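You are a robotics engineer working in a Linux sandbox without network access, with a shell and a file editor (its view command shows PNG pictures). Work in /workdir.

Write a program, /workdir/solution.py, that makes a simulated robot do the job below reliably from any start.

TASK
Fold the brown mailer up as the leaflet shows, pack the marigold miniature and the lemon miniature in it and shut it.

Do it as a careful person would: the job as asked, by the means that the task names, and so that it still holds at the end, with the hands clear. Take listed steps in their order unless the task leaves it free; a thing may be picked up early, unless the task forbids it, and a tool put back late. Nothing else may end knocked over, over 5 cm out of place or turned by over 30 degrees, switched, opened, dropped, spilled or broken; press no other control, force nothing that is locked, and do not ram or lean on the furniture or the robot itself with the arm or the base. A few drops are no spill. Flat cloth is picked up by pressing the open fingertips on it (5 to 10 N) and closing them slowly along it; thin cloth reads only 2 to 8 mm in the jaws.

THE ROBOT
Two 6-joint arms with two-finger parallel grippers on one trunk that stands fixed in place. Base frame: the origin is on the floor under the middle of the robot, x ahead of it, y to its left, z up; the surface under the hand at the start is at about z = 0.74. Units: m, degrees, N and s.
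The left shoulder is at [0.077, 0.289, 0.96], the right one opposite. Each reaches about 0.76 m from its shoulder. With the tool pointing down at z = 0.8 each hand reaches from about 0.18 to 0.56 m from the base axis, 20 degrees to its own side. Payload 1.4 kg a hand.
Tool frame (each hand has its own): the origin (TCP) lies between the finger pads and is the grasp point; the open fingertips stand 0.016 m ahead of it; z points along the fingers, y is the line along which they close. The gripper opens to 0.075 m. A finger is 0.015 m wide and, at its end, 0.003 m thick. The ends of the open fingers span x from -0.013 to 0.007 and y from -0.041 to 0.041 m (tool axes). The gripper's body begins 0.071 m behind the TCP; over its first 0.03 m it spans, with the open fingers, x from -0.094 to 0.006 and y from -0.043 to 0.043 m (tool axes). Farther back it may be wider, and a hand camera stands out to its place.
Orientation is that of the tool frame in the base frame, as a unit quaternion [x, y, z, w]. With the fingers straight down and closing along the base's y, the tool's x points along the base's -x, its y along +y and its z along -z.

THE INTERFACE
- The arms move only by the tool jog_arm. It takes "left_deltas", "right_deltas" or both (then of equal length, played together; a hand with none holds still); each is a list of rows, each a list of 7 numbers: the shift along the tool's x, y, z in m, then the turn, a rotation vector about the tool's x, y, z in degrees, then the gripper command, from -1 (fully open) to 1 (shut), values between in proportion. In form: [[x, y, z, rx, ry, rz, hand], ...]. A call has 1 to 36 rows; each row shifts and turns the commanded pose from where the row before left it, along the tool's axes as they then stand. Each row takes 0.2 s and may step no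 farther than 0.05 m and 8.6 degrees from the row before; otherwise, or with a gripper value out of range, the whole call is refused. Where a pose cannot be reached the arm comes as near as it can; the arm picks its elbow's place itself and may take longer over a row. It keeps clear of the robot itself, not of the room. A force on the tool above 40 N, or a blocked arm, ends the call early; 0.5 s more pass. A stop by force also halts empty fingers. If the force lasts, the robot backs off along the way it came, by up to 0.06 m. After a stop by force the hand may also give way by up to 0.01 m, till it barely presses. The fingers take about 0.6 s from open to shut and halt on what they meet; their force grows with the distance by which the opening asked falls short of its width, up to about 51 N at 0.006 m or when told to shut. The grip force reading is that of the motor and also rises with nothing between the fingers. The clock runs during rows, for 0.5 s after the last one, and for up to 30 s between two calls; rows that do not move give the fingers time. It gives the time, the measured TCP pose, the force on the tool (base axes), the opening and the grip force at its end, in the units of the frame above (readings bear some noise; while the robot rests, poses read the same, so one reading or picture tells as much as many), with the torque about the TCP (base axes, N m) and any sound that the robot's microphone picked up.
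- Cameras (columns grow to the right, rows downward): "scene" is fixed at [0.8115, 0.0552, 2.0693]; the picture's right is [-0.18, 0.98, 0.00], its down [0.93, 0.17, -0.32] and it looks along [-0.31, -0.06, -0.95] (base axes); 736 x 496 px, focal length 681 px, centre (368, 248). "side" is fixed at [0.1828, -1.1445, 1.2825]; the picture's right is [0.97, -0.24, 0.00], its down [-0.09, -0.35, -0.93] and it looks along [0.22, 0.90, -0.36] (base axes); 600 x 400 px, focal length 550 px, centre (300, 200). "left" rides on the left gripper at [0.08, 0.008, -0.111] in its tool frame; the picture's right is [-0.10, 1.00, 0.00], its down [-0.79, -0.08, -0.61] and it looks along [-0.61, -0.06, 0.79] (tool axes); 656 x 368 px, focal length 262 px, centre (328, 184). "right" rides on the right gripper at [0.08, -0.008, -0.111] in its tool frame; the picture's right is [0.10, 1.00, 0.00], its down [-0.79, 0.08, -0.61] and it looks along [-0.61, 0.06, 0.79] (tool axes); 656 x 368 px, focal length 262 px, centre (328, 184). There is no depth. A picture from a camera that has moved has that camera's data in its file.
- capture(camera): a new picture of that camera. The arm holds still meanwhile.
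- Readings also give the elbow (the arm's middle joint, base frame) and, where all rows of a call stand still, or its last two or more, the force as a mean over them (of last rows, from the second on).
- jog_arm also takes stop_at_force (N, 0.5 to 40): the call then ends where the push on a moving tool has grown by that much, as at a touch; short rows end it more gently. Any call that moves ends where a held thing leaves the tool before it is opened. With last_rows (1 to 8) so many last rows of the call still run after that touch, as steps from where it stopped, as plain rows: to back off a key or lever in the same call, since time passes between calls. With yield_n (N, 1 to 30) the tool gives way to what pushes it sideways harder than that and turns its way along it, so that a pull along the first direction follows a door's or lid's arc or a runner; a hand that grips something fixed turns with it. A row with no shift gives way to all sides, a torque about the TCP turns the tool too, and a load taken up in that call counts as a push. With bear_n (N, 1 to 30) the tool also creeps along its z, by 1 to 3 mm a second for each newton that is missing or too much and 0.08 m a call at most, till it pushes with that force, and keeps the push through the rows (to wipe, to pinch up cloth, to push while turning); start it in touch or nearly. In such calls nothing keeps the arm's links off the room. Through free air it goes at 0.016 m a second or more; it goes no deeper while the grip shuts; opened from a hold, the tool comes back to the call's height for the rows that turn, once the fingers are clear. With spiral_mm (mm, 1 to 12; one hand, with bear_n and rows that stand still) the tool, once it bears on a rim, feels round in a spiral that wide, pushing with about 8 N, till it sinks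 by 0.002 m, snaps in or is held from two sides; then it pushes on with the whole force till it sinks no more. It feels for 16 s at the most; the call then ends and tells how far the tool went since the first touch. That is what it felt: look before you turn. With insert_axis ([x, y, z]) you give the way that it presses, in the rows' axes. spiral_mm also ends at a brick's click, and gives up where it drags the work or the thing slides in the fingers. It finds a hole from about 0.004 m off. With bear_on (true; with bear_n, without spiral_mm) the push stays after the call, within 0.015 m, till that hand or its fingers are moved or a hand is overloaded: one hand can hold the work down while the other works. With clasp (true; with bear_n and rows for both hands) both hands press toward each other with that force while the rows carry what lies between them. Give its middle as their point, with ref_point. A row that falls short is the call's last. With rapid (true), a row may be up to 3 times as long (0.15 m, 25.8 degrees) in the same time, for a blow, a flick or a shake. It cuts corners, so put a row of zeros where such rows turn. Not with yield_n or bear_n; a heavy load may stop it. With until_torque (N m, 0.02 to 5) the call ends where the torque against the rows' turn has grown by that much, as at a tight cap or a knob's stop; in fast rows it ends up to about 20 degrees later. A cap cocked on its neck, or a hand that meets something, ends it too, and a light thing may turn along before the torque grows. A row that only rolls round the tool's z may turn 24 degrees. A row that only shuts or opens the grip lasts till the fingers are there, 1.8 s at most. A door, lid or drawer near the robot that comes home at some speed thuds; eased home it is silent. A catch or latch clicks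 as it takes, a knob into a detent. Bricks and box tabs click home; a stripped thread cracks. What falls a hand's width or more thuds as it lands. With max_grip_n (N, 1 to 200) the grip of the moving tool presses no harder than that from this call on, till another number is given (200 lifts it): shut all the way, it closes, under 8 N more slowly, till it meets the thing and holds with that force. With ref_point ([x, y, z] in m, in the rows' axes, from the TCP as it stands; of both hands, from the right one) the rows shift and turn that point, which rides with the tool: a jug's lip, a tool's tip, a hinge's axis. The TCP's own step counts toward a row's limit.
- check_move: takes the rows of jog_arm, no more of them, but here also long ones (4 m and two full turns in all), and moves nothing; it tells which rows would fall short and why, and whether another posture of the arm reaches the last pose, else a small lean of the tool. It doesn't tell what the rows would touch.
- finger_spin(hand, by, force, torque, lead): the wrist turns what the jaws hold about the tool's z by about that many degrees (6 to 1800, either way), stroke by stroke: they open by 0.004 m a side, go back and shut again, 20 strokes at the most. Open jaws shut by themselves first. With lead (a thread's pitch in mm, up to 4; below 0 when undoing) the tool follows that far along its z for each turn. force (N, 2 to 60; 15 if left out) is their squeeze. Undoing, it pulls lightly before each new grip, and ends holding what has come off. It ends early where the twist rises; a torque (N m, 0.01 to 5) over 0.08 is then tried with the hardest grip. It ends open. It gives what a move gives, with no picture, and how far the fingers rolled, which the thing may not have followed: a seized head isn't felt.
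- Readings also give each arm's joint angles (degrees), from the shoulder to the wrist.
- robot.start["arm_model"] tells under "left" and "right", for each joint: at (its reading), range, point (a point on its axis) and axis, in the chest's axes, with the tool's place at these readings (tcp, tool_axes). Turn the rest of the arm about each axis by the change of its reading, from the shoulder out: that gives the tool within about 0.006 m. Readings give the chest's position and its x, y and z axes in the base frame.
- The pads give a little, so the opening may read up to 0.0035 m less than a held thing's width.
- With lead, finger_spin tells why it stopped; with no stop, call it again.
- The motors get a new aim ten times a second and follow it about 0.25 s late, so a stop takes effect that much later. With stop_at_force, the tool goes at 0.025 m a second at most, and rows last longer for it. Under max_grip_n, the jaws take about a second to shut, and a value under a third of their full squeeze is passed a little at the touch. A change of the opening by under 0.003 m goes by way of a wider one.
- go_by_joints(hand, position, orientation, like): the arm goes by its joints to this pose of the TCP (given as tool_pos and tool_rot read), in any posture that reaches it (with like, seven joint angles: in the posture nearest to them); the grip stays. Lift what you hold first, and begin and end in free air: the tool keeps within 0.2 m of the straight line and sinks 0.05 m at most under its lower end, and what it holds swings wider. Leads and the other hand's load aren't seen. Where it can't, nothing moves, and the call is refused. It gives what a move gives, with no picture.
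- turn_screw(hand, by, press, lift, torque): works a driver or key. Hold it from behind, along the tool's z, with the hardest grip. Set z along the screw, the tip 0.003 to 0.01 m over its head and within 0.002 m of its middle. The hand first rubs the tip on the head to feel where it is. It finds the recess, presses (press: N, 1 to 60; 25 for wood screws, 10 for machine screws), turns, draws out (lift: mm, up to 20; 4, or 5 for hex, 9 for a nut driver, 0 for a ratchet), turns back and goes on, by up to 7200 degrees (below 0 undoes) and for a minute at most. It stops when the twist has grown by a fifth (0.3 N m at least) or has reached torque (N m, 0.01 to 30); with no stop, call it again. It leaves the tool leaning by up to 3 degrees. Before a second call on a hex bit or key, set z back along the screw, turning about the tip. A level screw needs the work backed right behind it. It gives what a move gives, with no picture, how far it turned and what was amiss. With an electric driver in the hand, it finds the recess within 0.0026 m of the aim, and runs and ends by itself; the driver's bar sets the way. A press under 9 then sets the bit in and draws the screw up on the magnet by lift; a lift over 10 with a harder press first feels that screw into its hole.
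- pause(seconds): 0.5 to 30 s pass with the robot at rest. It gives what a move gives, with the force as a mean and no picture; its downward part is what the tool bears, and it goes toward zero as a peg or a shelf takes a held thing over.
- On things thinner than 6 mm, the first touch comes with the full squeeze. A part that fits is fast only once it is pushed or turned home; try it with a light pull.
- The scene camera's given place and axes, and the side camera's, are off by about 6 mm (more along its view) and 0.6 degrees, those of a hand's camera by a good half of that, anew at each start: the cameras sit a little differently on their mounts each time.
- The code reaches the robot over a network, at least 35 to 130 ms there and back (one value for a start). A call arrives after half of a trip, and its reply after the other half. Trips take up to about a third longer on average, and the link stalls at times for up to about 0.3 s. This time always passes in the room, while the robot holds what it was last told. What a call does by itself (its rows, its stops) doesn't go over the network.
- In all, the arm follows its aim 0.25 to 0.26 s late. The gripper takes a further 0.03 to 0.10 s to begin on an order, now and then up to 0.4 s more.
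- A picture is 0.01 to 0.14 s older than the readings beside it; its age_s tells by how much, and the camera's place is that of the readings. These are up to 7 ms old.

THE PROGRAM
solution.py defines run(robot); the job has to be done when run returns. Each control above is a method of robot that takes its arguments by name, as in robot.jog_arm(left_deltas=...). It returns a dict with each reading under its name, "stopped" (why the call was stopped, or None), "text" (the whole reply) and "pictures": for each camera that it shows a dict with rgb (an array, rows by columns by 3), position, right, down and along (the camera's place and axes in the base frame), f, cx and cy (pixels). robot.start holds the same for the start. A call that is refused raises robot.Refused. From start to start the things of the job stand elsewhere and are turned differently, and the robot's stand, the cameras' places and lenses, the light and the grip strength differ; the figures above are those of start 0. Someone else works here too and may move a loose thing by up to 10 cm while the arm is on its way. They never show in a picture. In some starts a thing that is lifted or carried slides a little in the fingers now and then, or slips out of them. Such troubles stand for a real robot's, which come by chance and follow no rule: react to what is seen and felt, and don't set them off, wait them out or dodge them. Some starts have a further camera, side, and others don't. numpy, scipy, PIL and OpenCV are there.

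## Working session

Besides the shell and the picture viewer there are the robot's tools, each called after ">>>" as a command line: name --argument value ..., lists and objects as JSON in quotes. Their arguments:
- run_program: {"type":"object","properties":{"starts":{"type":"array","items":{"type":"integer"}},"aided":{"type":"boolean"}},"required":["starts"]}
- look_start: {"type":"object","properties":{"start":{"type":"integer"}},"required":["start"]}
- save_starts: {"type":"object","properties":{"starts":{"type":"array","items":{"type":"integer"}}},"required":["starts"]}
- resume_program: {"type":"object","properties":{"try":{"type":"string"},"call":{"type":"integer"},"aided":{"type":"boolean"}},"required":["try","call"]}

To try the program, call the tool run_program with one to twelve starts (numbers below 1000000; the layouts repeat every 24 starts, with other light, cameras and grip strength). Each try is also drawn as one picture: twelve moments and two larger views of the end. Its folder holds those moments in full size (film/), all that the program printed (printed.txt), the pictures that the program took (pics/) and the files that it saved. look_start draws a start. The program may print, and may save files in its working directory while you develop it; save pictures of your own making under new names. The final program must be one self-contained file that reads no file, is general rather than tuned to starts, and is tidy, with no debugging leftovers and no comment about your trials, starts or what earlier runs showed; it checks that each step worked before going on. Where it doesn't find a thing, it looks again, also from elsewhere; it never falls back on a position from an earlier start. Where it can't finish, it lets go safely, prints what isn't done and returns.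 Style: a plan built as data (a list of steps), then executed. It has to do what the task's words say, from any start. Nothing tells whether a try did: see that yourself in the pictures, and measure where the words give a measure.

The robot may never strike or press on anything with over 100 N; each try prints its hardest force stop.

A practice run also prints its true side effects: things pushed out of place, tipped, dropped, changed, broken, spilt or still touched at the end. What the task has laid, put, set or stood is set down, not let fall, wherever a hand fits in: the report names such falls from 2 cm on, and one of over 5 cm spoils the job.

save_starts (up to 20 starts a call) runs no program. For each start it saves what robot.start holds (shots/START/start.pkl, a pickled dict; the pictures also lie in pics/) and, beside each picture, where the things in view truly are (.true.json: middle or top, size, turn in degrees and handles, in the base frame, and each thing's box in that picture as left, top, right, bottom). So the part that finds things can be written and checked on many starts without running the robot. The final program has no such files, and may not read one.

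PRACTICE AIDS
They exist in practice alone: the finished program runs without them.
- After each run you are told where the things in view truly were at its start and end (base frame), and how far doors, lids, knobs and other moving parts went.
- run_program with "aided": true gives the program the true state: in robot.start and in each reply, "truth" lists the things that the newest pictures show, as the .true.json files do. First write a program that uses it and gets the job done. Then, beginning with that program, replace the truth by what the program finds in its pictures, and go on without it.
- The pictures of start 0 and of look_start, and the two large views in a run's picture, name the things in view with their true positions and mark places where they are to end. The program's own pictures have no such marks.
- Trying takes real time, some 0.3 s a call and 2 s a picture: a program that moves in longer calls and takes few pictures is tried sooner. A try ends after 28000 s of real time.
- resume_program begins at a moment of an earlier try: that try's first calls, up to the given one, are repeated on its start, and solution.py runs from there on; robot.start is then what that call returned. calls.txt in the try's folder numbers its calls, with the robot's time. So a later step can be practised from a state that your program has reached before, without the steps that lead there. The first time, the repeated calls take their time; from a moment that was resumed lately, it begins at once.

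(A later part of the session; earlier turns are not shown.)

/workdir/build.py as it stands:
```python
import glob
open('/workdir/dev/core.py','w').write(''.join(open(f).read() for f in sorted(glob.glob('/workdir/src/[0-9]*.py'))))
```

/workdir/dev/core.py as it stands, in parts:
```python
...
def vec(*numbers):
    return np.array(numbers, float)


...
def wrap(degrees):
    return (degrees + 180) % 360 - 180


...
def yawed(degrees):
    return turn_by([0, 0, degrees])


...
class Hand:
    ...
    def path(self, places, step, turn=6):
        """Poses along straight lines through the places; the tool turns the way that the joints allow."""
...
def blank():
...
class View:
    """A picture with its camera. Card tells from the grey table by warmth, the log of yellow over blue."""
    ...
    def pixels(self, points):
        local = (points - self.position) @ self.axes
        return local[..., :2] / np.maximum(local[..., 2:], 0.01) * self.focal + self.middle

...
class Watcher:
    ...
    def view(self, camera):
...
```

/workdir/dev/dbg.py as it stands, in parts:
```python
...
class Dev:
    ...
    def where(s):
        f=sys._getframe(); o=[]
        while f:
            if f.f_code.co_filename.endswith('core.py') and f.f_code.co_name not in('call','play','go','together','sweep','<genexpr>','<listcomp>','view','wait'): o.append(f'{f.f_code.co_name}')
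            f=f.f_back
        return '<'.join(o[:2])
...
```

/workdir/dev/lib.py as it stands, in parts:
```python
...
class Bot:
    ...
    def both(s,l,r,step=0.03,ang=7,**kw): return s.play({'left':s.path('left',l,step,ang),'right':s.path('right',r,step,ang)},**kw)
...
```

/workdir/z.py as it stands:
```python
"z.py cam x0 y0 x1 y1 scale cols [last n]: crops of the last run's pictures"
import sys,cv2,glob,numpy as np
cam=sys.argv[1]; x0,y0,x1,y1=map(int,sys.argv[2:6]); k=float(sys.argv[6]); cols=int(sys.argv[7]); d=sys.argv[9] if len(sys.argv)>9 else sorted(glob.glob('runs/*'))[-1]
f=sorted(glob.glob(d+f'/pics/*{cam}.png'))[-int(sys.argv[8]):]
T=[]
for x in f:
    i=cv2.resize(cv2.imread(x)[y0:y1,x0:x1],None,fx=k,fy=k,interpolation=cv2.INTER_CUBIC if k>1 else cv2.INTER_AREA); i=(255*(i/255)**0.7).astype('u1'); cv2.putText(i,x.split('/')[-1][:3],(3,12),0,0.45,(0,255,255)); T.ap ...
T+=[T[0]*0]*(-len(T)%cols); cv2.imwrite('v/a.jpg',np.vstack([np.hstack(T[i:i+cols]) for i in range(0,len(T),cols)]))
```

View /workdir/start0/pics/000_scene.png

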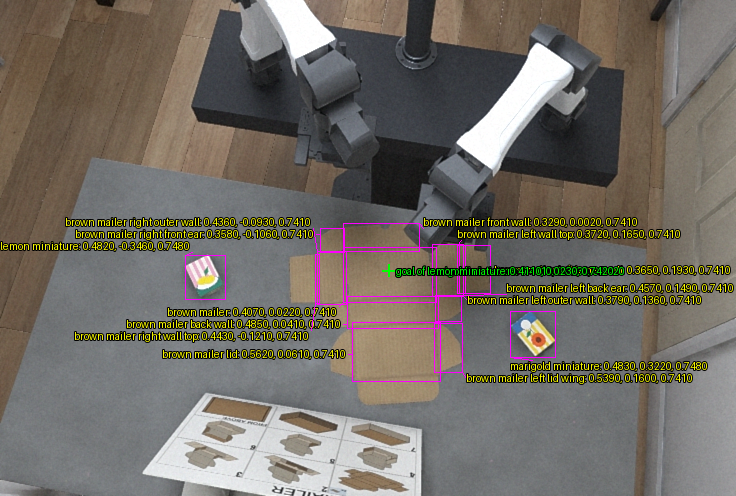

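```bash
cd /workdir && python z.py scene 150 130 600 450 2 1 1 runs/067_start4; ls dev off; cat dev/sim.py
```

```text
dev:
__pycache__
core.py
dbg.py
lib.py
mot.py
mot_old.py
probe_ears.py
sim.py
vis.py

off:
blk.py
cal0.pkl
cal0.py
cal1.py
cal2.py
cal3.py
clr.py
fg3.py
fitgap.py
fitgap2.py
fr.py
gapdata.pkl
k1.py
k2.py
k3.py
k4.py
k5.py
kin.py
kp.py
lid.sh
log.pkl
mc.py
rect.py
sph.npy
t.py
t0.py
v1.py
v2.py
"offline stand-in for the robot: own arm + box model, for designing motions"
import numpy as np, mujoco, cv2, copy
from lib import *
def mir(P): return [(-u,v) for u,v in P]
def flip(P): return [(u,-v) for u,v in P]
def rect(u,v0,v1): return [(-u,v0),(u,v0),(u,v1),(-u,v1)]
EAR=[(88.3,55.5),(135,55.5),(138,59),(138,89.5),(112,104.5),(88.3,106.3)]
WING=[(82.4,109.5),(95,113),(106,121),(116,133),(123,144),(129,156),(129,192),(82.4,208.5)]
TUCK=[(-78.5,212.1),(78.5,212.1),(78.5,242),(73,255),(60,261),(-60,261),(-73,255),(-78.5,242)]
PAN={'base':(None,None,None,[(-90,-53),(90,-53),(90,53),(-90,53)],0),
 'F':('base',(0,-53.5),(-1,0),rect(88.3,-106.7,-53.5),176),'B':('base',(0,53.5),(1,0),rect(88.3,53.5,107.6),176),
 'L':('B',(0,107.6),(1,0),rect(82.4,107.6,212.1),165),'T':('L',(0,212.1),(1,0),TUCK,157)}
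for s,k in((1,'r'),(-1,'l')):
    m=(lambda P:P) if s>0 else mir
    PAN[k+'fe']=('F',(s*88.3,0),(0,-s),m(flip(EAR)),51); PAN[k+'be']=('B',(s*88.3,0),(0,-s),m(EAR),51); PAN[k+'w']=('L',(s*82.4,0),(0,-s),m(WING),100)
    PAN[k+'o']=('base',(s*90.8,0),(0,-s),m([(90.8,-54.3),(144.9,-54.3),(144.9,54.3),(90.8,54.3)]),107)
    PAN[k+'t']=(k+'o',(s*144.9,0),(0,-s),m([(144.9,-52),(149.5,-51.3),(149.5,51.3),(144.9,52)]),104)
    PAN[k+'i']=(k+'t',(s*149.5,0),(0,-s),m([(149.5,-51),(202.3,-48.5),(202.3,48.5),(149.5,51)]),102)
TH=1.5; STICKY=('T','ri','li','F')
FING=[(x,y,z) for z,x0,t in((16,-7,3),(-10,-24,7),(-71,-90,20)) for x in(x0,6) for y in(0,t)]
f=lambda P:' '.join('%.5f'%(x/1000) for p in P for x in p)
def xml(c,yaw,mu,minis):
    assets=''
    def body(n):
        nonlocal assets
        par,pv,ax,poly,ln=PAN[n]; assets+=f'<mesh name="{n}" vertex="{f([(u,v,z) for u,v in poly for z in(-TH/2,TH/2)])}"/>'
        j='<freejoint/>' if par is None else f'<joint name="{n}" pos="{f([(*pv,0)])}" axis="{ax[0]} {ax[1]} 0" range="-90 178" limited="true" armature="4e-6" damping="{ln*(4e-5 if n=="B" else 1.5e-5)}" frictionloss="{ln*17e-5}" solimpfriction="0.995 0.999 0.001" solreffriction="0.003 1"/>'
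        at=f'pos="{c[0]} {c[1]} {0.74+TH/2000}" euler="0 0 {yaw}"' if par is None else ''
        return f'<body name="{n}" {at}>{j}<geom name="{n}" type="mesh" mesh="{n}" density="330" friction="{1.6 if n in STICKY else mu}"/>'+''.join(body(k) for k in PAN if PAN[k][0]==n)+'</body>'
    box=body('base'); arms=''; act=''
    for s in(1,-1): assets+=f'<mesh name="fing{s}" vertex="{f([(x,s*y,z) for x,y,z in FING])}"/>'
    for h in HANDS:
        s=SG[h]; ct='contype="2" conaffinity="1"'; G='gravcomp="1"'; I=lambda m:f'<inertial pos="0 0 0.05" mass="{m}" diaginertia="0.002 0.002 0.002"/>'
        J=lambda i,ax,fr:f'<joint name="{h}{i}" axis="{ax}" frictionloss="{fr}" armature="0.03"/>'
        fing=''.join(f'<body {G}><joint name="{h}f{k}" type="slide" axis="0 {k} 0" armature="0.3" damping="30"/><geom name="{h[0]}.fing{k}" type="mesh" mesh="fing{k}" mass="0.03" friction="0.7" {ct}/></body>' for k in(1,-1))
        arms+=f'''<body pos="0.06 {s*0.3} 0.96" {G}>{J(0,f"0 0 {-s}",0.35)}{I(0.2)}<body pos="0.02 0 0" {G}>{J(1,"0 1 0",1.2)}{I(0.8)}<geom name="{h[0]}.upper" type="capsule" fromto="0 0 0 0 0 0.264" size="0.035" {ct}/>
<body pos="0 0 0.264" {G}>{J(2,"0 1 0",0.5)}{I(0.6)}<geom name="{h[0]}.fore" type="capsule" fromto="-0.06 0 0 -0.06 0 0.245" size="0.033" {ct}/>
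<body pos="-0.06 0 0.245" {G}>{J(3,"0 1 0",0.14)}{I(0.3)}<geom name="{h[0]}.j4" type="capsule" fromto="0 0 0 0 0 0.07" size="0.033" {ct}/><geom name="{h[0]}.j5" type="capsule" fromto="0 0 0.0733 -0.055 0 0.0733" size="0.03" {ct}/>
<body pos="0 0 0.0733" {G}>{J(4,f"{-s} 0 0",0.16)}{I(0.2)}<body {G}>{J(5,f"0 0 {-s}",0.17)}{I(0.3)}<body name="{h}" pos="0.044 0 0.167" {G}><body name="{h}true" {G}>{I(0.01)}
<geom name="{h[0]}.slab" type="box" pos="-0.044 0 -0.086" size="0.05 0.043 0.015" {ct}/><geom name="{h[0]}.motor" type="cylinder" pos="-0.044 0 -0.14" size="0.032 0.04" {ct}/>
<geom name="{h[0]}.cam" type="box" pos="0.086 {s*0.008} -0.119" size="0.012 0.012 0.012" {ct}/><geom name="{h[0]}.stalk" type="capsule" fromto="-0.02 0 -0.125 0.08 {s*0.008} -0.122" size="0.004" {ct}/>{fing}</body></body></body></body></body></body></body></body>'''
        act+=''.join(f'<position joint="{h}{i}" kp="{kp}" kv="{kv}"/>' for i,(kp,kv) in enumerate(((250,8),(400,14),(250,12),(13,1.2),(15,1),(15,1))))
        act+=''.join(f'<position name="{h}f{k}" joint="{h}f{k}" kp="17000" forcerange="-51 51"/>' for k in(1,-1))
    ms=''.join(f'<body name="m{i}" pos="{p[0]} {p[1]} 0.748" euler="0 0 {p[2]}"><freejoint/><geom name="m{i}" type="box" size="0.026 0.037 0.008" mass="0.03" friction="0.6"/></body>' for i,p in enumerate(minis))
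    eq=''.join(f'<joint name="lock{k}" joint1="{k}" polycoef="1.5708 0 0 0 0" active="false"/>' for k in('ro','rt','ri','lo','lt','li'))
    return f'''<mujoco><option timestep="0.001" integrator="implicitfast" cone="elliptic" impratio="20" noslip_iterations="2"/><default><geom solref="0.003 1" solimp="0.97 0.995 0.0005"/></default><asset>{assets}</asset>
<worldbody><geom name="table" type="plane" size="2 2 1" pos="0 0 0.74" friction="0.7" conaffinity="3"/>{box}{ms}{arms}</worldbody><actuator>{act}</actuator><equality>{eq}</equality></mujoco>'''
NAME={v:k for k,v in PARTS.items()}
class Fake:
    class Refused(Exception): pass
    def __init__(s,c=(0.41,0.0),yaw=-90,seed=None,ang=None,err=1.0,minis=()):
        rng=np.random.default_rng(seed); s.rng=rng; e=0 if seed is None else err
        s.m=m=mujoco.MjModel.from_xml_string(xml(c,yaw,0.5+e*rng.uniform(-.1,.15),minis)); s.d=d=mujoco.MjData(m)
        s.K=[k for k in PAN if k!='base']; s.qa=A([m.joint(k).qposadr[0] for k in s.K]); s.ji=A([m.joint(k).id for k in s.K]); s.ln=A([PAN[k][4] for k in s.K])/1000
        s.mx=np.zeros(len(s.K)); s.th0=np.zeros(len(s.K)); s.ratio=0.53*(1+e*rng.uniform(-.05,.05)); s.cmd={}; s.g={}; s.touch={}; s.gap=(9,''); s.snaps=[]; s.marg=(999,)
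        for k,a in (ang or {}).items():
            i=s.K.index(k); s.mx[i]=a/s.ratio/1.2+10 if a>0 else 0; s.th0[i]=a-min(9,a/6); d.qpos[s.qa[i]]=np.radians(a)
        s.aq={h:A([m.joint(h+str(i)).qposadr[0] for i in range(6)]) for h in HANDS}; s.av={h:A([m.joint(h+str(i)).dofadr[0] for i in range(6)]) for h in HANDS}
        for n,h in enumerate(HANDS):
            s.cmd[h]=(A([0.3,SG[h]*0.35,0.97]),D); s.g[h]=1; q=s.q(h,*s.cmd[h]); d.qpos[s.aq[h]]=q; d.ctrl[8*n:8*n+6]=q
            m.body(h+'true').pos[:]=e*rng.normal(size=3)*[0.002,0.002,0.001]; m.body(h+'true').quat[:]=np.roll(Rot.from_rotvec(e*rng.normal(size=3)*0.04).as_quat(),1)
        s.aim=d.ctrl.copy(); s.run(0.3); s.start=s.reply()
    def q(s,h,p,R):
        q,mg=ik(h,p,R); s.marg=min(s.marg,(round(float(mg)),h[0],*[int(x) for x in q])); q=np.clip(q,LIM[:,0],LIM[:,1]); q[4]-=90; return np.radians(q)
    def crease(s):
        a=np.degrees(s.d.qpos[s.qa]); s.mx=np.maximum(s.mx,abs(a)); mx=np.maximum(s.mx,10); w=mx-s.ratio*(mx-10); k=0.62*s.ln*(1+0.003*mx)/w; band=0.17*s.ln/k
        for sg in(1,-1):
            x=sg*a; p=sg*s.th0; full=lambda r:np.minimum(np.maximum(r*(x-10)-band,0),x-w) if r==s.ratio else np.where(x>10,r*(x-10)-band,-999)
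            p=np.maximum(p,np.minimum(x-w-band*(x>10)*0,np.maximum(s.ratio*(x-10)-band,0))); p+=np.maximum(0,full(s.ratio*1.2)-p)*0.005/2.2; s.th0=sg*p
        s.m.jnt_stiffness[s.ji]=np.degrees(k); s.m.qpos_spring[s.qa]=np.radians(s.th0)
        A_=dict(zip(s.K,a))
        for n,k in enumerate('rl'):
            if abs(A_[k+'o']-90)<7 and abs(A_[k+'o']+A_[k+'t']+A_[k+'i']-270)<4 and A_[k+'t']>55: s.d.eq_active[3*n:3*n+3]=1
    def run(s,T):
        m,d=s.m,s.d
        for i in range(int(round(T/0.005))):
            k=np.tile([0.035]*6+[0.03]*2,2); d.ctrl[:]+=(s.aim-d.ctrl)*k; s.crease(); mujoco.mj_step(m,d,5)
            if i%10==0:
                for j,c in enumerate(d.contact):
                    a,b=m.geom(c.geom1).name,m.geom(c.geom2).name
                    if '.' in a or '.' in b:
                        F=np.zeros(6); mujoco.mj_contactForce(m,d,j,F); key=':'.join(sorted((a,b),key=lambda x:'.' not in x)).replace('fing1','f').replace('fing-1','f'); s.touch[key]=max(s.touch.get(key,0),F[0])
    def hands_gap(s):
        G={h:[i for i in range(s.m.ngeom) if s.m.geom(i).name.startswith(h+'.')] for h in 'lr'}
        return min((round(1000*(mujoco.mj_geomDistance(s.m,s.d,a,b,0.12,None) or 0.12)),s.m.geom(a).name+'/'+s.m.geom(b).name) for a in G['l'] for b in G['r'])
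    def jog_arm(s,left_deltas=None,right_deltas=None,max_grip_n=None,**kw):
        rows={h:r for h,r in(('left',left_deltas),('right',right_deltas)) if r}
        assert all(np.linalg.norm(x[:3])<=.05 and np.linalg.norm(x[3:6])<=8.6 and abs(x[6])<=1 for r in rows.values() for x in r)
        for h in rows:
            if max_grip_n:
                for k in(1,-1): s.m.actuator(f'{h}f{k}').forcerange[0]=-min(51,max_grip_n)
        for i in range(len(next(iter(rows.values())))):
            for half in(0,1):
                for h,r in rows.items():
                    p,R=s.cmd[h]; x=A(r[i]); n=8*HANDS.index(h); t=0.5+half/2
                    c=(p+R@x[:3]*t,R@Rot.from_rotvec(np.radians(x[3:6])*t).as_matrix()); s.aim[n:n+6]=s.q(h,*c); s.aim[n+6:n+8]=0.0375*(1-x[6])/2-(0.003 if x[6]>=1 else 0)*(s.opening(h)>0.0005)
                    if half: s.cmd[h]=c
                s.run(0.1)
            g=s.hands_gap(); s.gap=min(s.gap,g) if s.gap[1] else g
        s.run(0.5); return s.reply()
    def opening(s,h): return float(sum(s.d.joint(f'{h}f{k}').qpos[0] for k in(1,-1)))
    def pause(s,seconds): s.run(seconds); return s.reply()
    def capture(s,camera): r=s.reply(); r['pictures']={camera:None}; return r
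    def reply(s):
        m,d=s.m,s.d; r={'time':d.time,'stopped':None,'text':'','pictures':{}}
        for n,h in enumerate(HANDS):
            b=d.body(h); r[h+'_tool_pos']=b.xpos.copy(); r[h+'_tool_rot']=np.roll(b.xquat,-1); r[h+'_opening']=max(0,s.opening(h)); r[h+'_grasp_force']=abs(d.actuator_force[8*n+6])
            Jp,Jr=np.zeros((3,m.nv)),np.zeros((3,m.nv)); mujoco.mj_jacBody(m,d,Jp,Jr,b.id); J=np.vstack([Jp,Jr])[:,s.av[h]]
            r[h+'_ft_force']=-np.linalg.lstsq(J.T,d.actuator_force[8*n:8*n+6],rcond=1e-3)[0][:3].round(1)
        b=d.body('base'); R=b.xmat.reshape(3,3)
        r['truth']=[{'name':'brown mailer','centre':[round(float(x),4) for x in b.xpos],'yaw':round(float(np.degrees(np.arctan2(R[1,0],R[0,0]))),1),'tilt':round(float(np.degrees(np.arccos(min(1,R[2,2]))))),'R':R.copy()}]
        r['truth']+=[{'name':'brown mailer '+NAME[k],'now':round(float(np.degrees(d.qpos[q])),1)} for k,q in zip(s.K,s.qa)]
        return r
    def report(s):
        o=' '.join(f'{k}={v:.0f}' for k,v in s.touch.items())+f' | gap{s.gap[0]}{" "+s.gap[1] if s.gap[0]<25 else ""} lim{s.marg[:2] if s.marg[0]>15 else s.marg}'; s.touch={}; s.gap=(9,''); s.marg=(999,); return o
    def shapes(s):
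        from scipy.spatial import ConvexHull
        m,d=s.m,s.d; out=[]
        for i in range(m.ngeom):
            g=m.geom(i); t=g.type[0]; z=g.size
            if t==0 or g.name[2:] in('upper',): continue
            if t==7: k=g.dataid[0]; V=m.mesh_vert[m.mesh_vertadr[k]:m.mesh_vertadr[k]+m.mesh_vertnum[k]]
            elif t==6: V=A([[a,b,c] for a in(-1,1) for b in(-1,1) for c in(-1,1)])*z
            else: V=A([[z[0]*np.cos(a),z[0]*np.sin(a),c*z[1]] for a in np.arange(10)*0.628 for c in(-1,1)])
            V=V@d.geom_xmat[i].reshape(3,3).T+d.geom_xpos[i]; H=ConvexHull(V)
            out.append((V,H.simplices,H.equations[:,:3],(150,90,80) if g.name[:2]=='l.' else (80,130,80) if g.name[:2]=='r.' else (200,200,255) if g.name[0]=='m' else (110,170,220)))
        return out
    def shot(s,tag=''): s.snaps.append((tag,s.shapes(),s.d.body('base').xpos.copy()))
    def sheet(s,path='/workdir/v/a.jpg',views=((-25,35),),cols=4,size=360,span=0.46,only=None):
        T=[]
        for tag,sh,c in (s.snaps if only is None else [s.snaps[i] for i in only]):
            for az,el in views:
                a,e=np.radians([az,el]); al=A([np.cos(a)*np.cos(e),-np.sin(a)*np.cos(e),-np.sin(e)]); rt=unit(np.cross(al,[0,0,1])); dn=np.cross(al,rt)
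                im=np.full((size,size,3),235,'u1'); Z=np.full((size,size),9.0)
                for V,S,N,col in sh:
                    Q=(V-c-[0.02,0,0.06])@np.c_[rt,dn,al]; px=Q[:,:2]*size/span+size/2
                    for tri,n in zip(S,N):
                        if n@al>-1e-3: continue
                        x0,y0=np.clip(px[tri].min(0).astype(int),0,size); x1,y1=np.clip(px[tri].max(0).astype(int)+2,0,size)
                        if x1<=x0 or y1<=y0: continue
                        mk=np.zeros((y1-y0,x1-x0),'u1'); cv2.fillConvexPoly(mk,((px[tri]-[x0,y0])*16).astype('i4'),1,shift=4)
                        try: w=np.linalg.solve(np.c_[px[tri],np.ones(3)],Q[tri,2])
                        except Exception: continue
                        zz=np.clip(w[0]*np.arange(x0,x1)[None]+w[1]*np.arange(y0,y1)[:,None]+w[2],Q[tri,2].min(),Q[tri,2].max()); k=(mk>0)&(zz<Z[y0:y1,x0:x1])
                        Z[y0:y1,x0:x1][k]=zz[k]; im[y0:y1,x0:x1][k]=np.clip(A(col)*(0.75+0.35*(n@unit([-0.5,-0.3,0.8]))),0,255)
                im[np.abs(cv2.Laplacian(np.minimum(Z,1),cv2.CV_64F))>0.004]=40; cv2.putText(im,tag,(4,14),0,0.45,(0,0,200),1); T.append(im)
        T+=[T[0]*0]*(-len(T)%cols); cv2.imwrite(path,np.vstack([np.hstack(T[i:i+cols]) for i in range(0,len(T),cols)]))
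```

View /workdir/v/a.jpg

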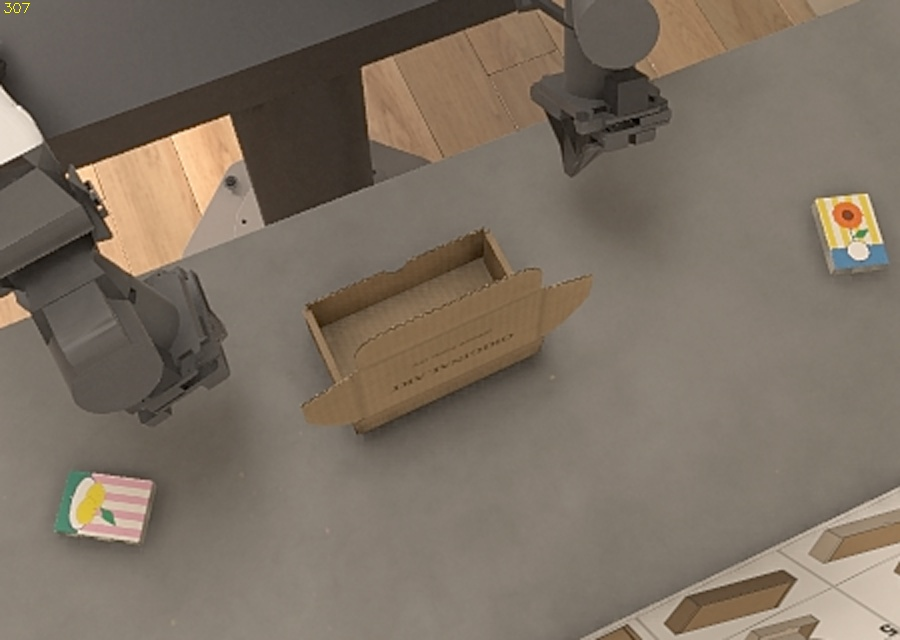

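```bash
cd /workdir && ls shots/0 shots/0/pics; python - <<'E'
import json,glob,pickle,numpy as np,cv2,sys
sys.path.insert(0,'dev'); from core import *
T=[]
for s in range(24):
    st=pickle.load(open(f'shots/{s}/start.pkl','rb')); v=View(st['pictures']['scene'])
    tr=json.load(open(glob.glob(f'shots/{s}/pics/*scene*.true.json')[0]))
    tr=tr if isinstance(tr,list) else tr[list(tr)[0]]
    for t in tr:
        if 'miniature' in t['name']:
            if s==0: print(t)
            c=vec(*t['centre']); g=np.arange(-0.07,0.07,0.001)
            px=v.pixels(np.stack([*np.meshgrid(c[0]-g,c[1]-g,indexing='ij'),np.full((len(g),len(g)),0.748)],-1))
            T.append(cv2.remap(v.rgb,px[...,0].astype('f4'),px[...,1].astype('f4'),cv2.INTER_LINEAR)[...,::-1])
T+=[T[0]*0]*(-len(T)%10)
cv2.imwrite('v/a.jpg',np.vstack([np.hstack(T[i:i+10]) for i in range(0,len(T),10)]))
E
```

```text
shots/0:
pics
start.pkl

shots/0/pics:
000_left.json
000_left.png
000_left.true.json
000_right.json
000_right.png
000_right.true.json
000_scene.json
000_scene.png
000_scene.true.json
000_side.json
000_side.png
000_side.true.jsonTraceback (most recent call last):
  File "<stdin>", line 8, in <module>
TypeError: 'float' object is not iterable
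```

View /workdir/v/a.jpg

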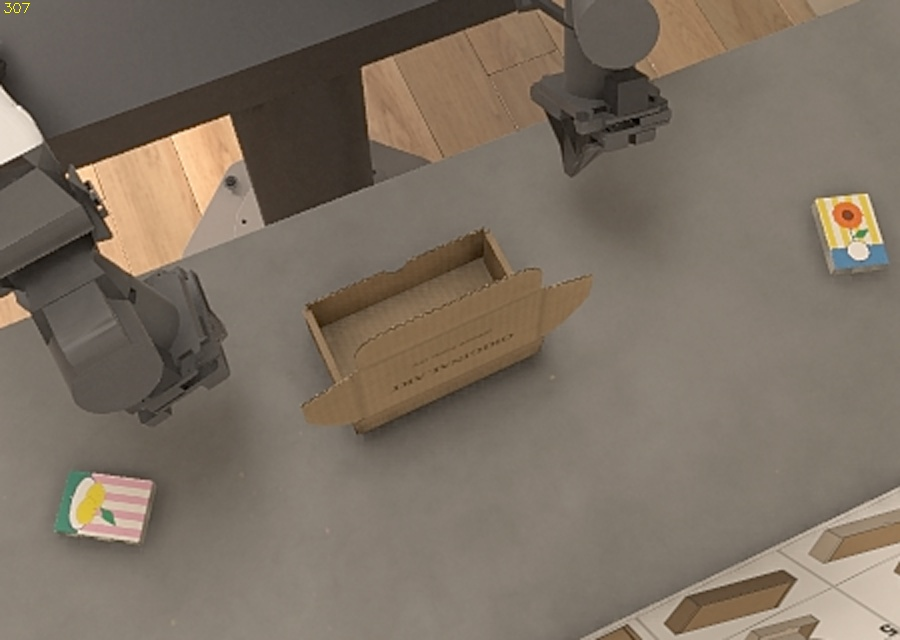

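```bash
cd /workdir && cat > off/shots.py <<'E'
import json,glob,pickle,numpy as np,cv2,sys,os
sys.path.insert(0,'/workdir/dev'); os.system('python /workdir/build.py')
from core import *
def shot(s,cam='scene'):
    st=pickle.load(open(f'/workdir/shots/{s}/start.pkl','rb'))
    tr=json.load(open(f'/workdir/shots/{s}/pics/000_{cam}.true.json'))
    return st,[v for v in tr.values() if isinstance(v,list)][0]
def sheet(T,cols):
    T=T+[T[0]*0]*(-len(T)%cols); cv2.imwrite('/workdir/v/a.jpg',np.vstack([np.hstack(T[i:i+cols]) for i in range(0,len(T),cols)]))
E
python - <<'E'
import sys; sys.path.insert(0,'off')
from shots import *
T=[]
for s in range(24):
    st,tr=shot(s); v=View(st['pictures']['scene']); o=[]
    for t in tr:
        if t['name']=='brown mailer': o.append('blank(%.2f %.2f %.0f)'%(*t['centre'][:2],t['yaw']))
        if 'miniature' in t['name'] and 'goal' not in t['name']:
            if s==0: print(t)
            o.append('%s(%.2f %.2f %.0f)'%(t['name'][0],*t['centre'][:2],t['yaw']))
            c=vec(*t['centre']); g=np.arange(-0.07,0.07,0.001)
            px=v.pixels(np.stack([*np.meshgrid(c[0]-g,c[1]-g,indexing='ij'),np.full((len(g),len(g)),0.748)],-1))
            T.append(cv2.remap(v.rgb,px[...,0].astype('f4'),px[...,1].astype('f4'),cv2.INTER_LINEAR)[...,::-1].copy()); cv2.putText(T[-1],str(s),(3,12),0,0.45,(0,255,255))
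    print(s,*o,'side' in st['pictures'])
sheet(T,10)
E
```

```text
{'name': 'marigold miniature', 'centre': [0.483, 0.322, 0.748], 'size': [0.052, 0.074, 0.016], 'yaw': -43.0, 'tilt': 0, 'foot_top_z': [0.74, 0.756], 'box': [510, 311, 555, 357]}
{'name': 'lemon miniature', 'centre': [0.482, -0.346, 0.748], 'size': [0.052, 0.074, 0.016], 'yaw': 129.0, 'tilt': 0, 'foot_top_z': [0.74, 0.756], 'box': [185, 255, 225, 299]}
0 blank(0.41 0.02 -76) m(0.48 0.32 -43) l(0.48 -0.35 129) True
1 blank(0.50 -0.05 -53) m(0.43 0.29 136) l(0.51 -0.34 -2) True
2 blank(0.48 0.08 -109) m(0.52 0.39 122) l(0.53 -0.28 -139) True
3 blank(0.48 -0.01 46) m(0.44 0.36 -165) l(0.50 -0.24 -95) True
4 blank(0.45 0.01 -48) m(0.49 0.41 73) l(0.46 -0.32 -31) True
5 blank(0.45 0.08 -106) m(0.58 0.34 -8) l(0.50 -0.31 -82) True
6 blank(0.42 0.02 -48) m(0.37 0.35 119) l(0.36 -0.41 -116) True
7 blank(0.40 -0.05 -111) m(0.47 0.33 -75) l(0.49 -0.23 100) True
8 blank(0.36 0.08 -81) m(0.31 0.40 54) l(0.48 -0.25 -134) True
9 blank(0.35 0.11 -70) m(0.36 0.38 -159) l(0.48 -0.13 -76) True
10 blank(0.55 0.13 33) m(0.53 0.40 131) l(0.53 -0.33 91) True
11 blank(0.46 0.08 -88) m(0.54 0.35 -55) l(0.47 -0.24 50) True
12 blank(0.46 -0.03 -99) m(0.51 0.30 61) l(0.58 -0.35 -21) True
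13 blank(0.49 0.06 -31) m(0.41 0.30 -41) l(0.46 -0.21 159) True
14 blank(0.45 0.10 -116) m(0.50 0.44 69) l(0.42 -0.22 54) True
15 blank(0.45 0.16 -147) m(0.42 0.38 -105) l(0.54 -0.19 -67) True
16 blank(0.48 0.08 14) m(0.55 0.46 65) l(0.55 -0.13 -178) True
17 blank(0.46 -0.08 -86) m(0.48 0.26 84) l(0.53 -0.39 -166) True
18 blank(0.39 0.08 -71) m(0.54 0.34 82) l(0.50 -0.18 -153) True
19 blank(0.45 0.05 -64) m(0.52 0.35 -50) l(0.45 -0.19 53) True
20 blank(0.45 -0.13 -117) m(0.41 0.24 137) l(0.49 -0.42 -75) True
21 blank(0.49 0.07 -75) m(0.44 0.34 88) l(0.55 -0.21 178) True
22 blank(0.54 0.04 23) m(0.40 0.35 87) l(0.51 -0.22 -164) True
23 blank(0.42 0.14 -116) m(0.45 0.41 17) l(0.42 -0.20 41) True
```

View /workdir/v/a.jpg

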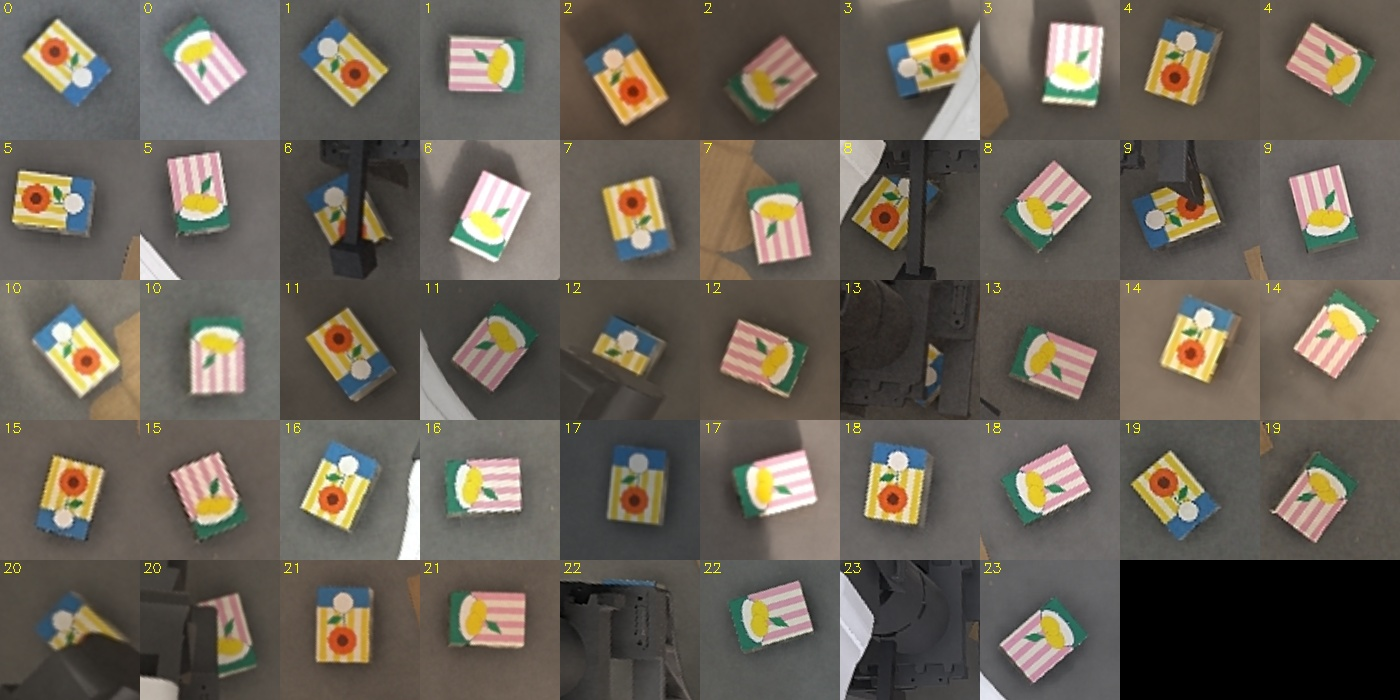

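```bash
cd /workdir && python - <<'E'
import sys; sys.path.insert(0,'off')
from shots import *
acc={'m':[],'l':[]}
for s in range(24):
    st,tr=shot(s); v=View(st['pictures']['scene'])
    for t in tr:
        if 'miniature' in t['name'] and 'goal' not in t['name']:
            k=t['name'][0]
            if k=='m' and s in(6,8,9,12,13,20,22,23) or k=='l' and s in(20,6,17,3): continue
            c=vec(*t['centre'][:2],0.756); g=np.arange(-0.06,0.06,0.001)
            P=np.stack([*np.meshgrid(g,g),np.zeros((len(g),len(g)))],-1)@yawed(t['yaw']).T+c
            px=v.pixels(P); im=cv2.remap(v.rgb,px[...,0].astype('f4'),px[...,1].astype('f4'),cv2.INTER_LINEAR).astype('f4')
            tab=np.median(np.r_[im[:8].reshape(-1,3),im[-8:].reshape(-1,3)],0); acc[k].append(im/tab*100)
T=[]
for k,L in acc.items():
    ref=L[0]
    for it in range(3):
        O=[]
        for im in L:
            r=cv2.matchTemplate(im,ref[25:-25,25:-25].astype('f4'),cv2.TM_CCOEFF_NORMED); i,j=np.unravel_index(r.argmax(),r.shape)
            O.append(np.roll(im,(25-i,25-j),(0,1)))
        ref=np.mean(O,0)
    # recentre on the outline
    d=np.linalg.norm(ref-100,axis=2)>35; ys,xs=np.nonzero(d); print(k,xs.min(),xs.max(),ys.min(),ys.max())
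    ref=np.roll(ref,(60-(ys.min()+ys.max()+1)//2,60-(xs.min()+xs.max()+1)//2),(0,1))
    im=cv2.resize(np.clip(ref,0,255).astype('u1')[...,::-1],None,fx=5,fy=5,interpolation=cv2.INTER_CUBIC)
    for a in range(0,600,50): im[a,::5]=0; im[::5,a]=0
    T.append(im)
    print([(y,ref[60+y,60+x].round().tolist()) for x,y in((18,-32),(18,32),(0,-20),(0,20),(0,-14),(0,14),(8,12),(0,-26))], ref[75:92,38:82].mean((0,1)))
sheet(T,2)
E
```

```text
m 39 95 32 106
[(-32, [63.0, 115.0, 168.0]), (32, [212.0, 195.0, 95.0]), (-20, [223.0, 224.0, 224.0]), (20, [138.0, 57.0, 25.0]), (-14, [228.0, 229.0, 221.0]), (14, [110.0, 49.0, 30.0]), (12, [211.0, 97.0, 48.0]), (-26, [223.0, 225.0, 225.0])] [210.05016 154.94     96.10594]
l 29 92 11 83
[(-32, [52.0, 115.0, 99.0]), (32, [204.0, 155.0, 174.0]), (-20, [209.0, 196.0, 96.0]), (20, [211.0, 183.0, 191.0]), (-14, [215.0, 195.0, 47.0]), (14, [212.0, 185.0, 192.0]), (12, [175.0, 189.0, 179.0]), (-26, [194.0, 204.0, 201.0])] [209.69841 179.819   188.46043]
```

View /workdir/v/a.jpg

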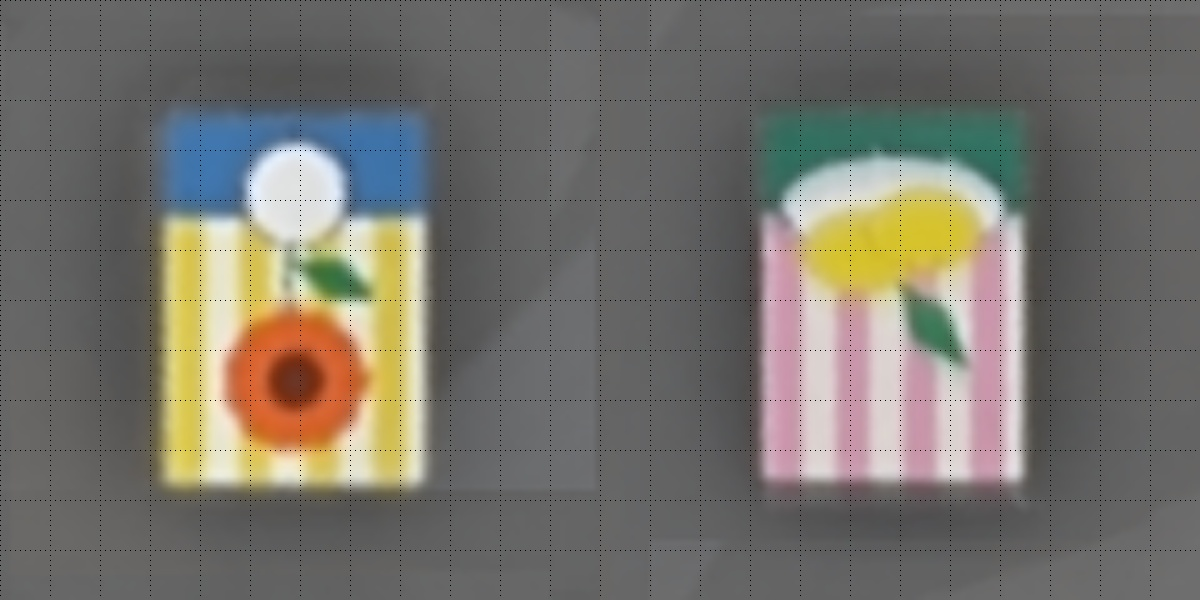

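```bash
cd /workdir && cat > src/6_pack.py <<'E'


# ---------------------------------------------------------------- the miniatures

# Each painting: its ground, the band across its foot, and blots given by colour, middle and half axes in mm
Painting = namedtuple("Painting", "ground band blots")
PAINTINGS = {
    "marigold": Painting((220, 208, 135), (63, 115, 168), (
        ((224, 224, 224), (0, -21), (10, 10)), ((211, 97, 48), (0, 16.5), (14, 14)),
        ((110, 49, 30), (0, 16.5), (5.5, 5.5)), ((70, 125, 70), (8, -4), (6, 4)))),
    "lemon": Painting((210, 182, 190), (52, 115, 99), (
        ((215, 215, 215), (0, -17.5), (22, 11)), ((215, 195, 47), (-7, -9), (11, 8.5)),
        ((215, 195, 47), (6, -13.5), (11, 8.5)), ((70, 125, 90), (8, 6), (4, 7)))),
}
MINIATURE = vec(0.052, 0.074, 0.016)


def hues(rgb):
    """Colour in terms that the light shifts but does not scale."""
    r, g, b = np.moveaxis(np.log(rgb), -1, 0)
    return np.stack([1.6 * (r - g), g - b, 0.4 * (r + g)], -1).astype(np.float32)


def painted(painting, yaw, cell):
    """A miniature as seen from above, with a dark margin, and the mask that holds both."""
    steps = np.arange(-round(0.05 / cell), round(0.05 / cell) + 1) * cell * 1000
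    x, y = np.moveaxis(np.stack(np.meshgrid(steps, steps, indexing="ij"), -1) @ yawed(yaw)[:2, :2], -1, 0)
    beyond = np.maximum(abs(x) - 500 * MINIATURE[0], abs(y) - 500 * MINIATURE[1])
    rgb = np.where((y < -16.5)[..., None], painting.band, painting.ground).astype(np.float32)
    for colour, (mx, my), (rx, ry) in painting.blots:
        rgb[np.hypot((x - mx) / rx, (y - my) / ry) < 1] = colour
    rgb[beyond > 0] = 95
    return hues(cv2.GaussianBlur(rgb, (0, 0), 0.002 / cell) + 6), (beyond < 4).astype(np.float32)


def match_painting(view, painting, centre, halves, height, cell, yaws):
    """The best score (1 is perfect), x, y and yaw of a painting on a level patch of a view."""
    xs, ys = (np.arange(c - half - 0.05, c + half + 0.05 + 2 * cell, cell) for c, half in zip(centre, halves))
    pixels = view.pixels(np.stack([*np.meshgrid(xs, ys, indexing="ij"), np.full((len(xs), len(ys)), height)], -1)).astype(np.float32)
    image = hues(cv2.remap(view.smooth, pixels, None, cv2.INTER_LINEAR, borderValue=(90, 90, 90)))
    found = []
    for yaw in yaws:
        shape, mask = painted(painting, yaw, cell)
        shape = (shape - shape[mask > 0].mean(0)) * mask[..., None]
        sums = [cv2.matchTemplate(np.ascontiguousarray(layer), mask, cv2.TM_CCORR) for layer in (*np.moveaxis(image, -1, 0), (image ** 2).sum(-1))]
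        variance = sums[3] - sum(total ** 2 for total in sums[:3]) / mask.sum()
        scores = (2 * cv2.matchTemplate(image, shape, cv2.TM_CCORR) - variance) / (shape ** 2).sum()
        i, j = np.unravel_index(scores.argmax(), scores.shape)
        found.append((scores.max(), xs[i + len(mask) // 2], ys[j + len(mask) // 2], yaw))
    return max(found)


def find_painting(view, painting, centre=(0.45, 0), halves=(0.25, 0.6), height=TABLE + MINIATURE[2]):
    _, x, y, yaw = match_painting(view, painting, centre, halves, height, 0.003, range(-180, 180, 12))
    return match_painting(view, painting, (x, y), (0.008, 0.008), height, 0.001, np.arange(yaw - 12, yaw + 12.1, 1.5))
E
python - <<'E'
import sys,time; sys.path.insert(0,'off')
from shots import *
for s in range(24):
    st,tr=shot(s); v=View(st['pictures']['scene']); o=[]
    for t in tr:
        if 'miniature' in t['name'] and 'goal' not in t['name']:
            t0=time.time(); sc,x,y,yaw=find_painting(v,PAINTINGS[t['name'].split()[0]])
            o.append('%s %.2f (%4.0f %4.0f %4.0f) %.2fs'%(t['name'][0],sc,1000*(x-t['centre'][0]),1000*(y-t['centre'][1]),wrap(yaw-t['yaw']),time.time()-t0))
    for cam in('left','right','side'):
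        if cam not in st['pictures']: continue
        _,tr2=shot(s,cam)
        for t in tr2:
            if 'miniature' in t['name'] and 'goal' not in t['name']:
                sc,x,y,yaw=find_painting(View(st['pictures'][cam]),PAINTINGS[t['name'].split()[0]],t['centre'][:2],(0.12,0.12))
                o.append('| %s %s %.2f %.0f'%(cam[0],t['name'][0],sc,wrap(yaw-t['yaw'])))
    print(s,*o)
E
```

```text
0 m 0.93 (   9    2    1) 0.44s l 0.94 (  12    9    0) 0.43s | l m 0.67 2 | l l 0.23 -177 | r m 0.28 -126 | r l 0.94 -3 | s m 0.69 1 | s l 0.88 0
1 m 0.93 (  10    5    0) 0.43s l 0.94 (   7    6    0) 0.43s | l m 0.78 2 | l l 0.86 4 | r m 0.11 84 | r l 0.80 -2 | s m 0.82 -1 | s l 0.83 0
2 m 0.89 (  -8    4   -0) 0.43s l 0.92 ( -11    1    1) 0.44s | l m 0.81 -0 | l l 0.87 1 | r m 0.38 98 | r l 0.11 -28 | s m 0.83 -0 | s l 0.71 1
3 m 0.84 (   6  -20    0) 0.45s l 0.80 (   6  -23   -1) 0.44s | l m 0.86 3 | l l 0.74 5 | r m 0.00 57 | r l 0.81 -2 | s m 0.82 0 | s l 0.58 4
4 m 0.92 (  11    6    0) 0.43s l 0.93 (   8    1    1) 0.43s | l m 0.91 6 | l l 0.17 164 | r m 0.91 -1 | r l 0.83 2 | s m 0.89 0 | s l 0.66 -0
5 m 0.94 (   6   16    0) 0.42s l 0.94 (  16   13    1) 0.42s | l m 0.30 168 | l l -0.00 -48 | r m 0.74 -4 | r l 0.89 -4 | s m 0.63 0 | s l 0.91 -2
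6 m 0.37 (  88 -161   61) 0.43s l 0.79 (  -6    0   -1) 0.43s | l m 0.78 -0 | l l 0.16 72 | r m 0.00 133 | r l 0.75 -1 | s m 0.69 1 | s l 0.75 -1
7 m 0.94 ( -10   -9   -2) 0.44s l 0.93 ( -14   -8   -1) 0.44s | l m 0.69 -2 | l l 0.50 -4 | r m 0.17 -63 | r l 0.25 -88 | s m 0.89 0 | s l 0.86 0
8 m 0.62 (   5   13    0) 0.44s l 0.90 (   3    5    0) 0.43s | l m 0.74 -3 | l l 0.89 0 | r m 0.00 -162 | r l 0.23 -180 | s m 0.81 0 | s l 0.69 0
9 m 0.62 (  -4   11   -2) 0.43s l 0.91 (   1    7    1) 0.44s | l m 0.85 0 | l l 0.91 -0 | r m 0.00 51 | r l 0.87 -2 | s m 0.69 2 | s l 0.92 -0
10 m 0.91 (  -1   -6   -2) 0.43s l 0.94 (  -7   -3    0) 0.43s | l m 0.31 13 | l l -0.00 138 | r m 0.23 92 | r l 0.83 5 | s m 0.52 -2 | s l 0.89 -2
11 m 0.89 (  -5   -1    1) 0.44s l 0.92 (   2   -4    1) 0.44s | l m 0.32 -98 | l l 0.22 -38 | r m 0.84 -4 | r l 0.90 -2 | s m 0.77 4 | s l 0.90 1
12 m 0.45 (  49 -887  -86) 0.44s l 0.91 (  -8    7    2) 0.44s | l m 0.76 2 | l l 0.82 3 | r m 0.11 164 | r l 0.71 0 | s m 0.82 0 | s l 0.62 -3
13 m 0.38 (-181  -15  131) 0.45s l 0.91 ( -13   -2    0) 0.44s | l m 0.90 5 | l l 0.92 4 | r m 0.84 0 | r l 0.61 3 | s m 0.85 0 | s l 0.89 0
14 m 0.92 (  10  -11    0) 0.43s l 0.89 (  16   -5    0) 0.43s | l m 0.88 -3 | l l 0.20 -98 | r m 0.84 -2 | r l 0.89 -2 | s m 0.67 0 | s l 0.88 0
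15 m 0.94 (  -9    0    0) 0.44s l 0.94 (  -7    3   -0) 0.44s | l m 0.75 -3 | l l 0.15 24 | r m 0.00 -3 | r l 0.23 67 | s m 0.72 2 | s l 0.92 -0
16 m 0.94 (   3    8    1) 0.44s l 0.94 (   2    8   -0) 0.45s | l m 0.92 4 | l l 0.91 -2 | r m 0.10 134 | r l 0.26 178 | s m 0.85 1 | s l 0.72 -2
17 m 0.93 (   5   -9    2) 0.44s l 0.85 (   4   -3   -2) 0.43s | l m 0.20 168 | l l 0.68 -0 | r m 0.10 -44 | r l 0.80 4 | s m 0.74 2 | s l 0.80 1
18 m 0.92 (   5   11    0) 0.43s l 0.91 (   4    5    2) 0.44s | l m 0.65 -4 | l l 0.61 -2 | r m 0.36 138 | r l 0.23 -177 | s m 0.87 0 | s l 0.36 -3
19 m 0.91 (  -5   14    0) 0.43s l 0.93 (  -7   16   -0) 0.44s | l m 0.86 -6 | l l 0.42 -5 | r m 0.29 -130 | r l 0.92 2 | s m 0.66 -1 | s l 0.92 1
20 m 0.45 (-216 -728 -158) 0.43s l 0.49 (  -5  -15    0) 0.43s | l m 0.75 -4 | l l 0.67 -3 | r m 0.22 86 | r l 0.45 2 | s m 0.89 -0 | s l 0.79 2
21 m 0.92 (   6    5    0) 0.43s l 0.93 (  10    5   -1) 0.43s | l m 0.37 -18 | l l 0.21 119 | r m 0.85 -4 | r l 0.24 108 | s m 0.81 0 | s l 0.89 -1
22 m 0.42 ( -88 -101    3) 0.43s l 0.89 (  13   -1    0) 0.42s | l m 0.89 2 | l l 0.90 2 | r m 0.00 165 | r l 0.26 -175 | s m 0.90 0 | s l 0.72 0
23 m 0.35 (-236 -829 -149) 0.42s l 0.91 ( -11    8   -0) 0.42s | l m 0.77 -2 | l l 0.05 100 | r m 0.77 -4 | r l 0.86 -4 | s m 0.83 -0 | s l 0.63 1
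```

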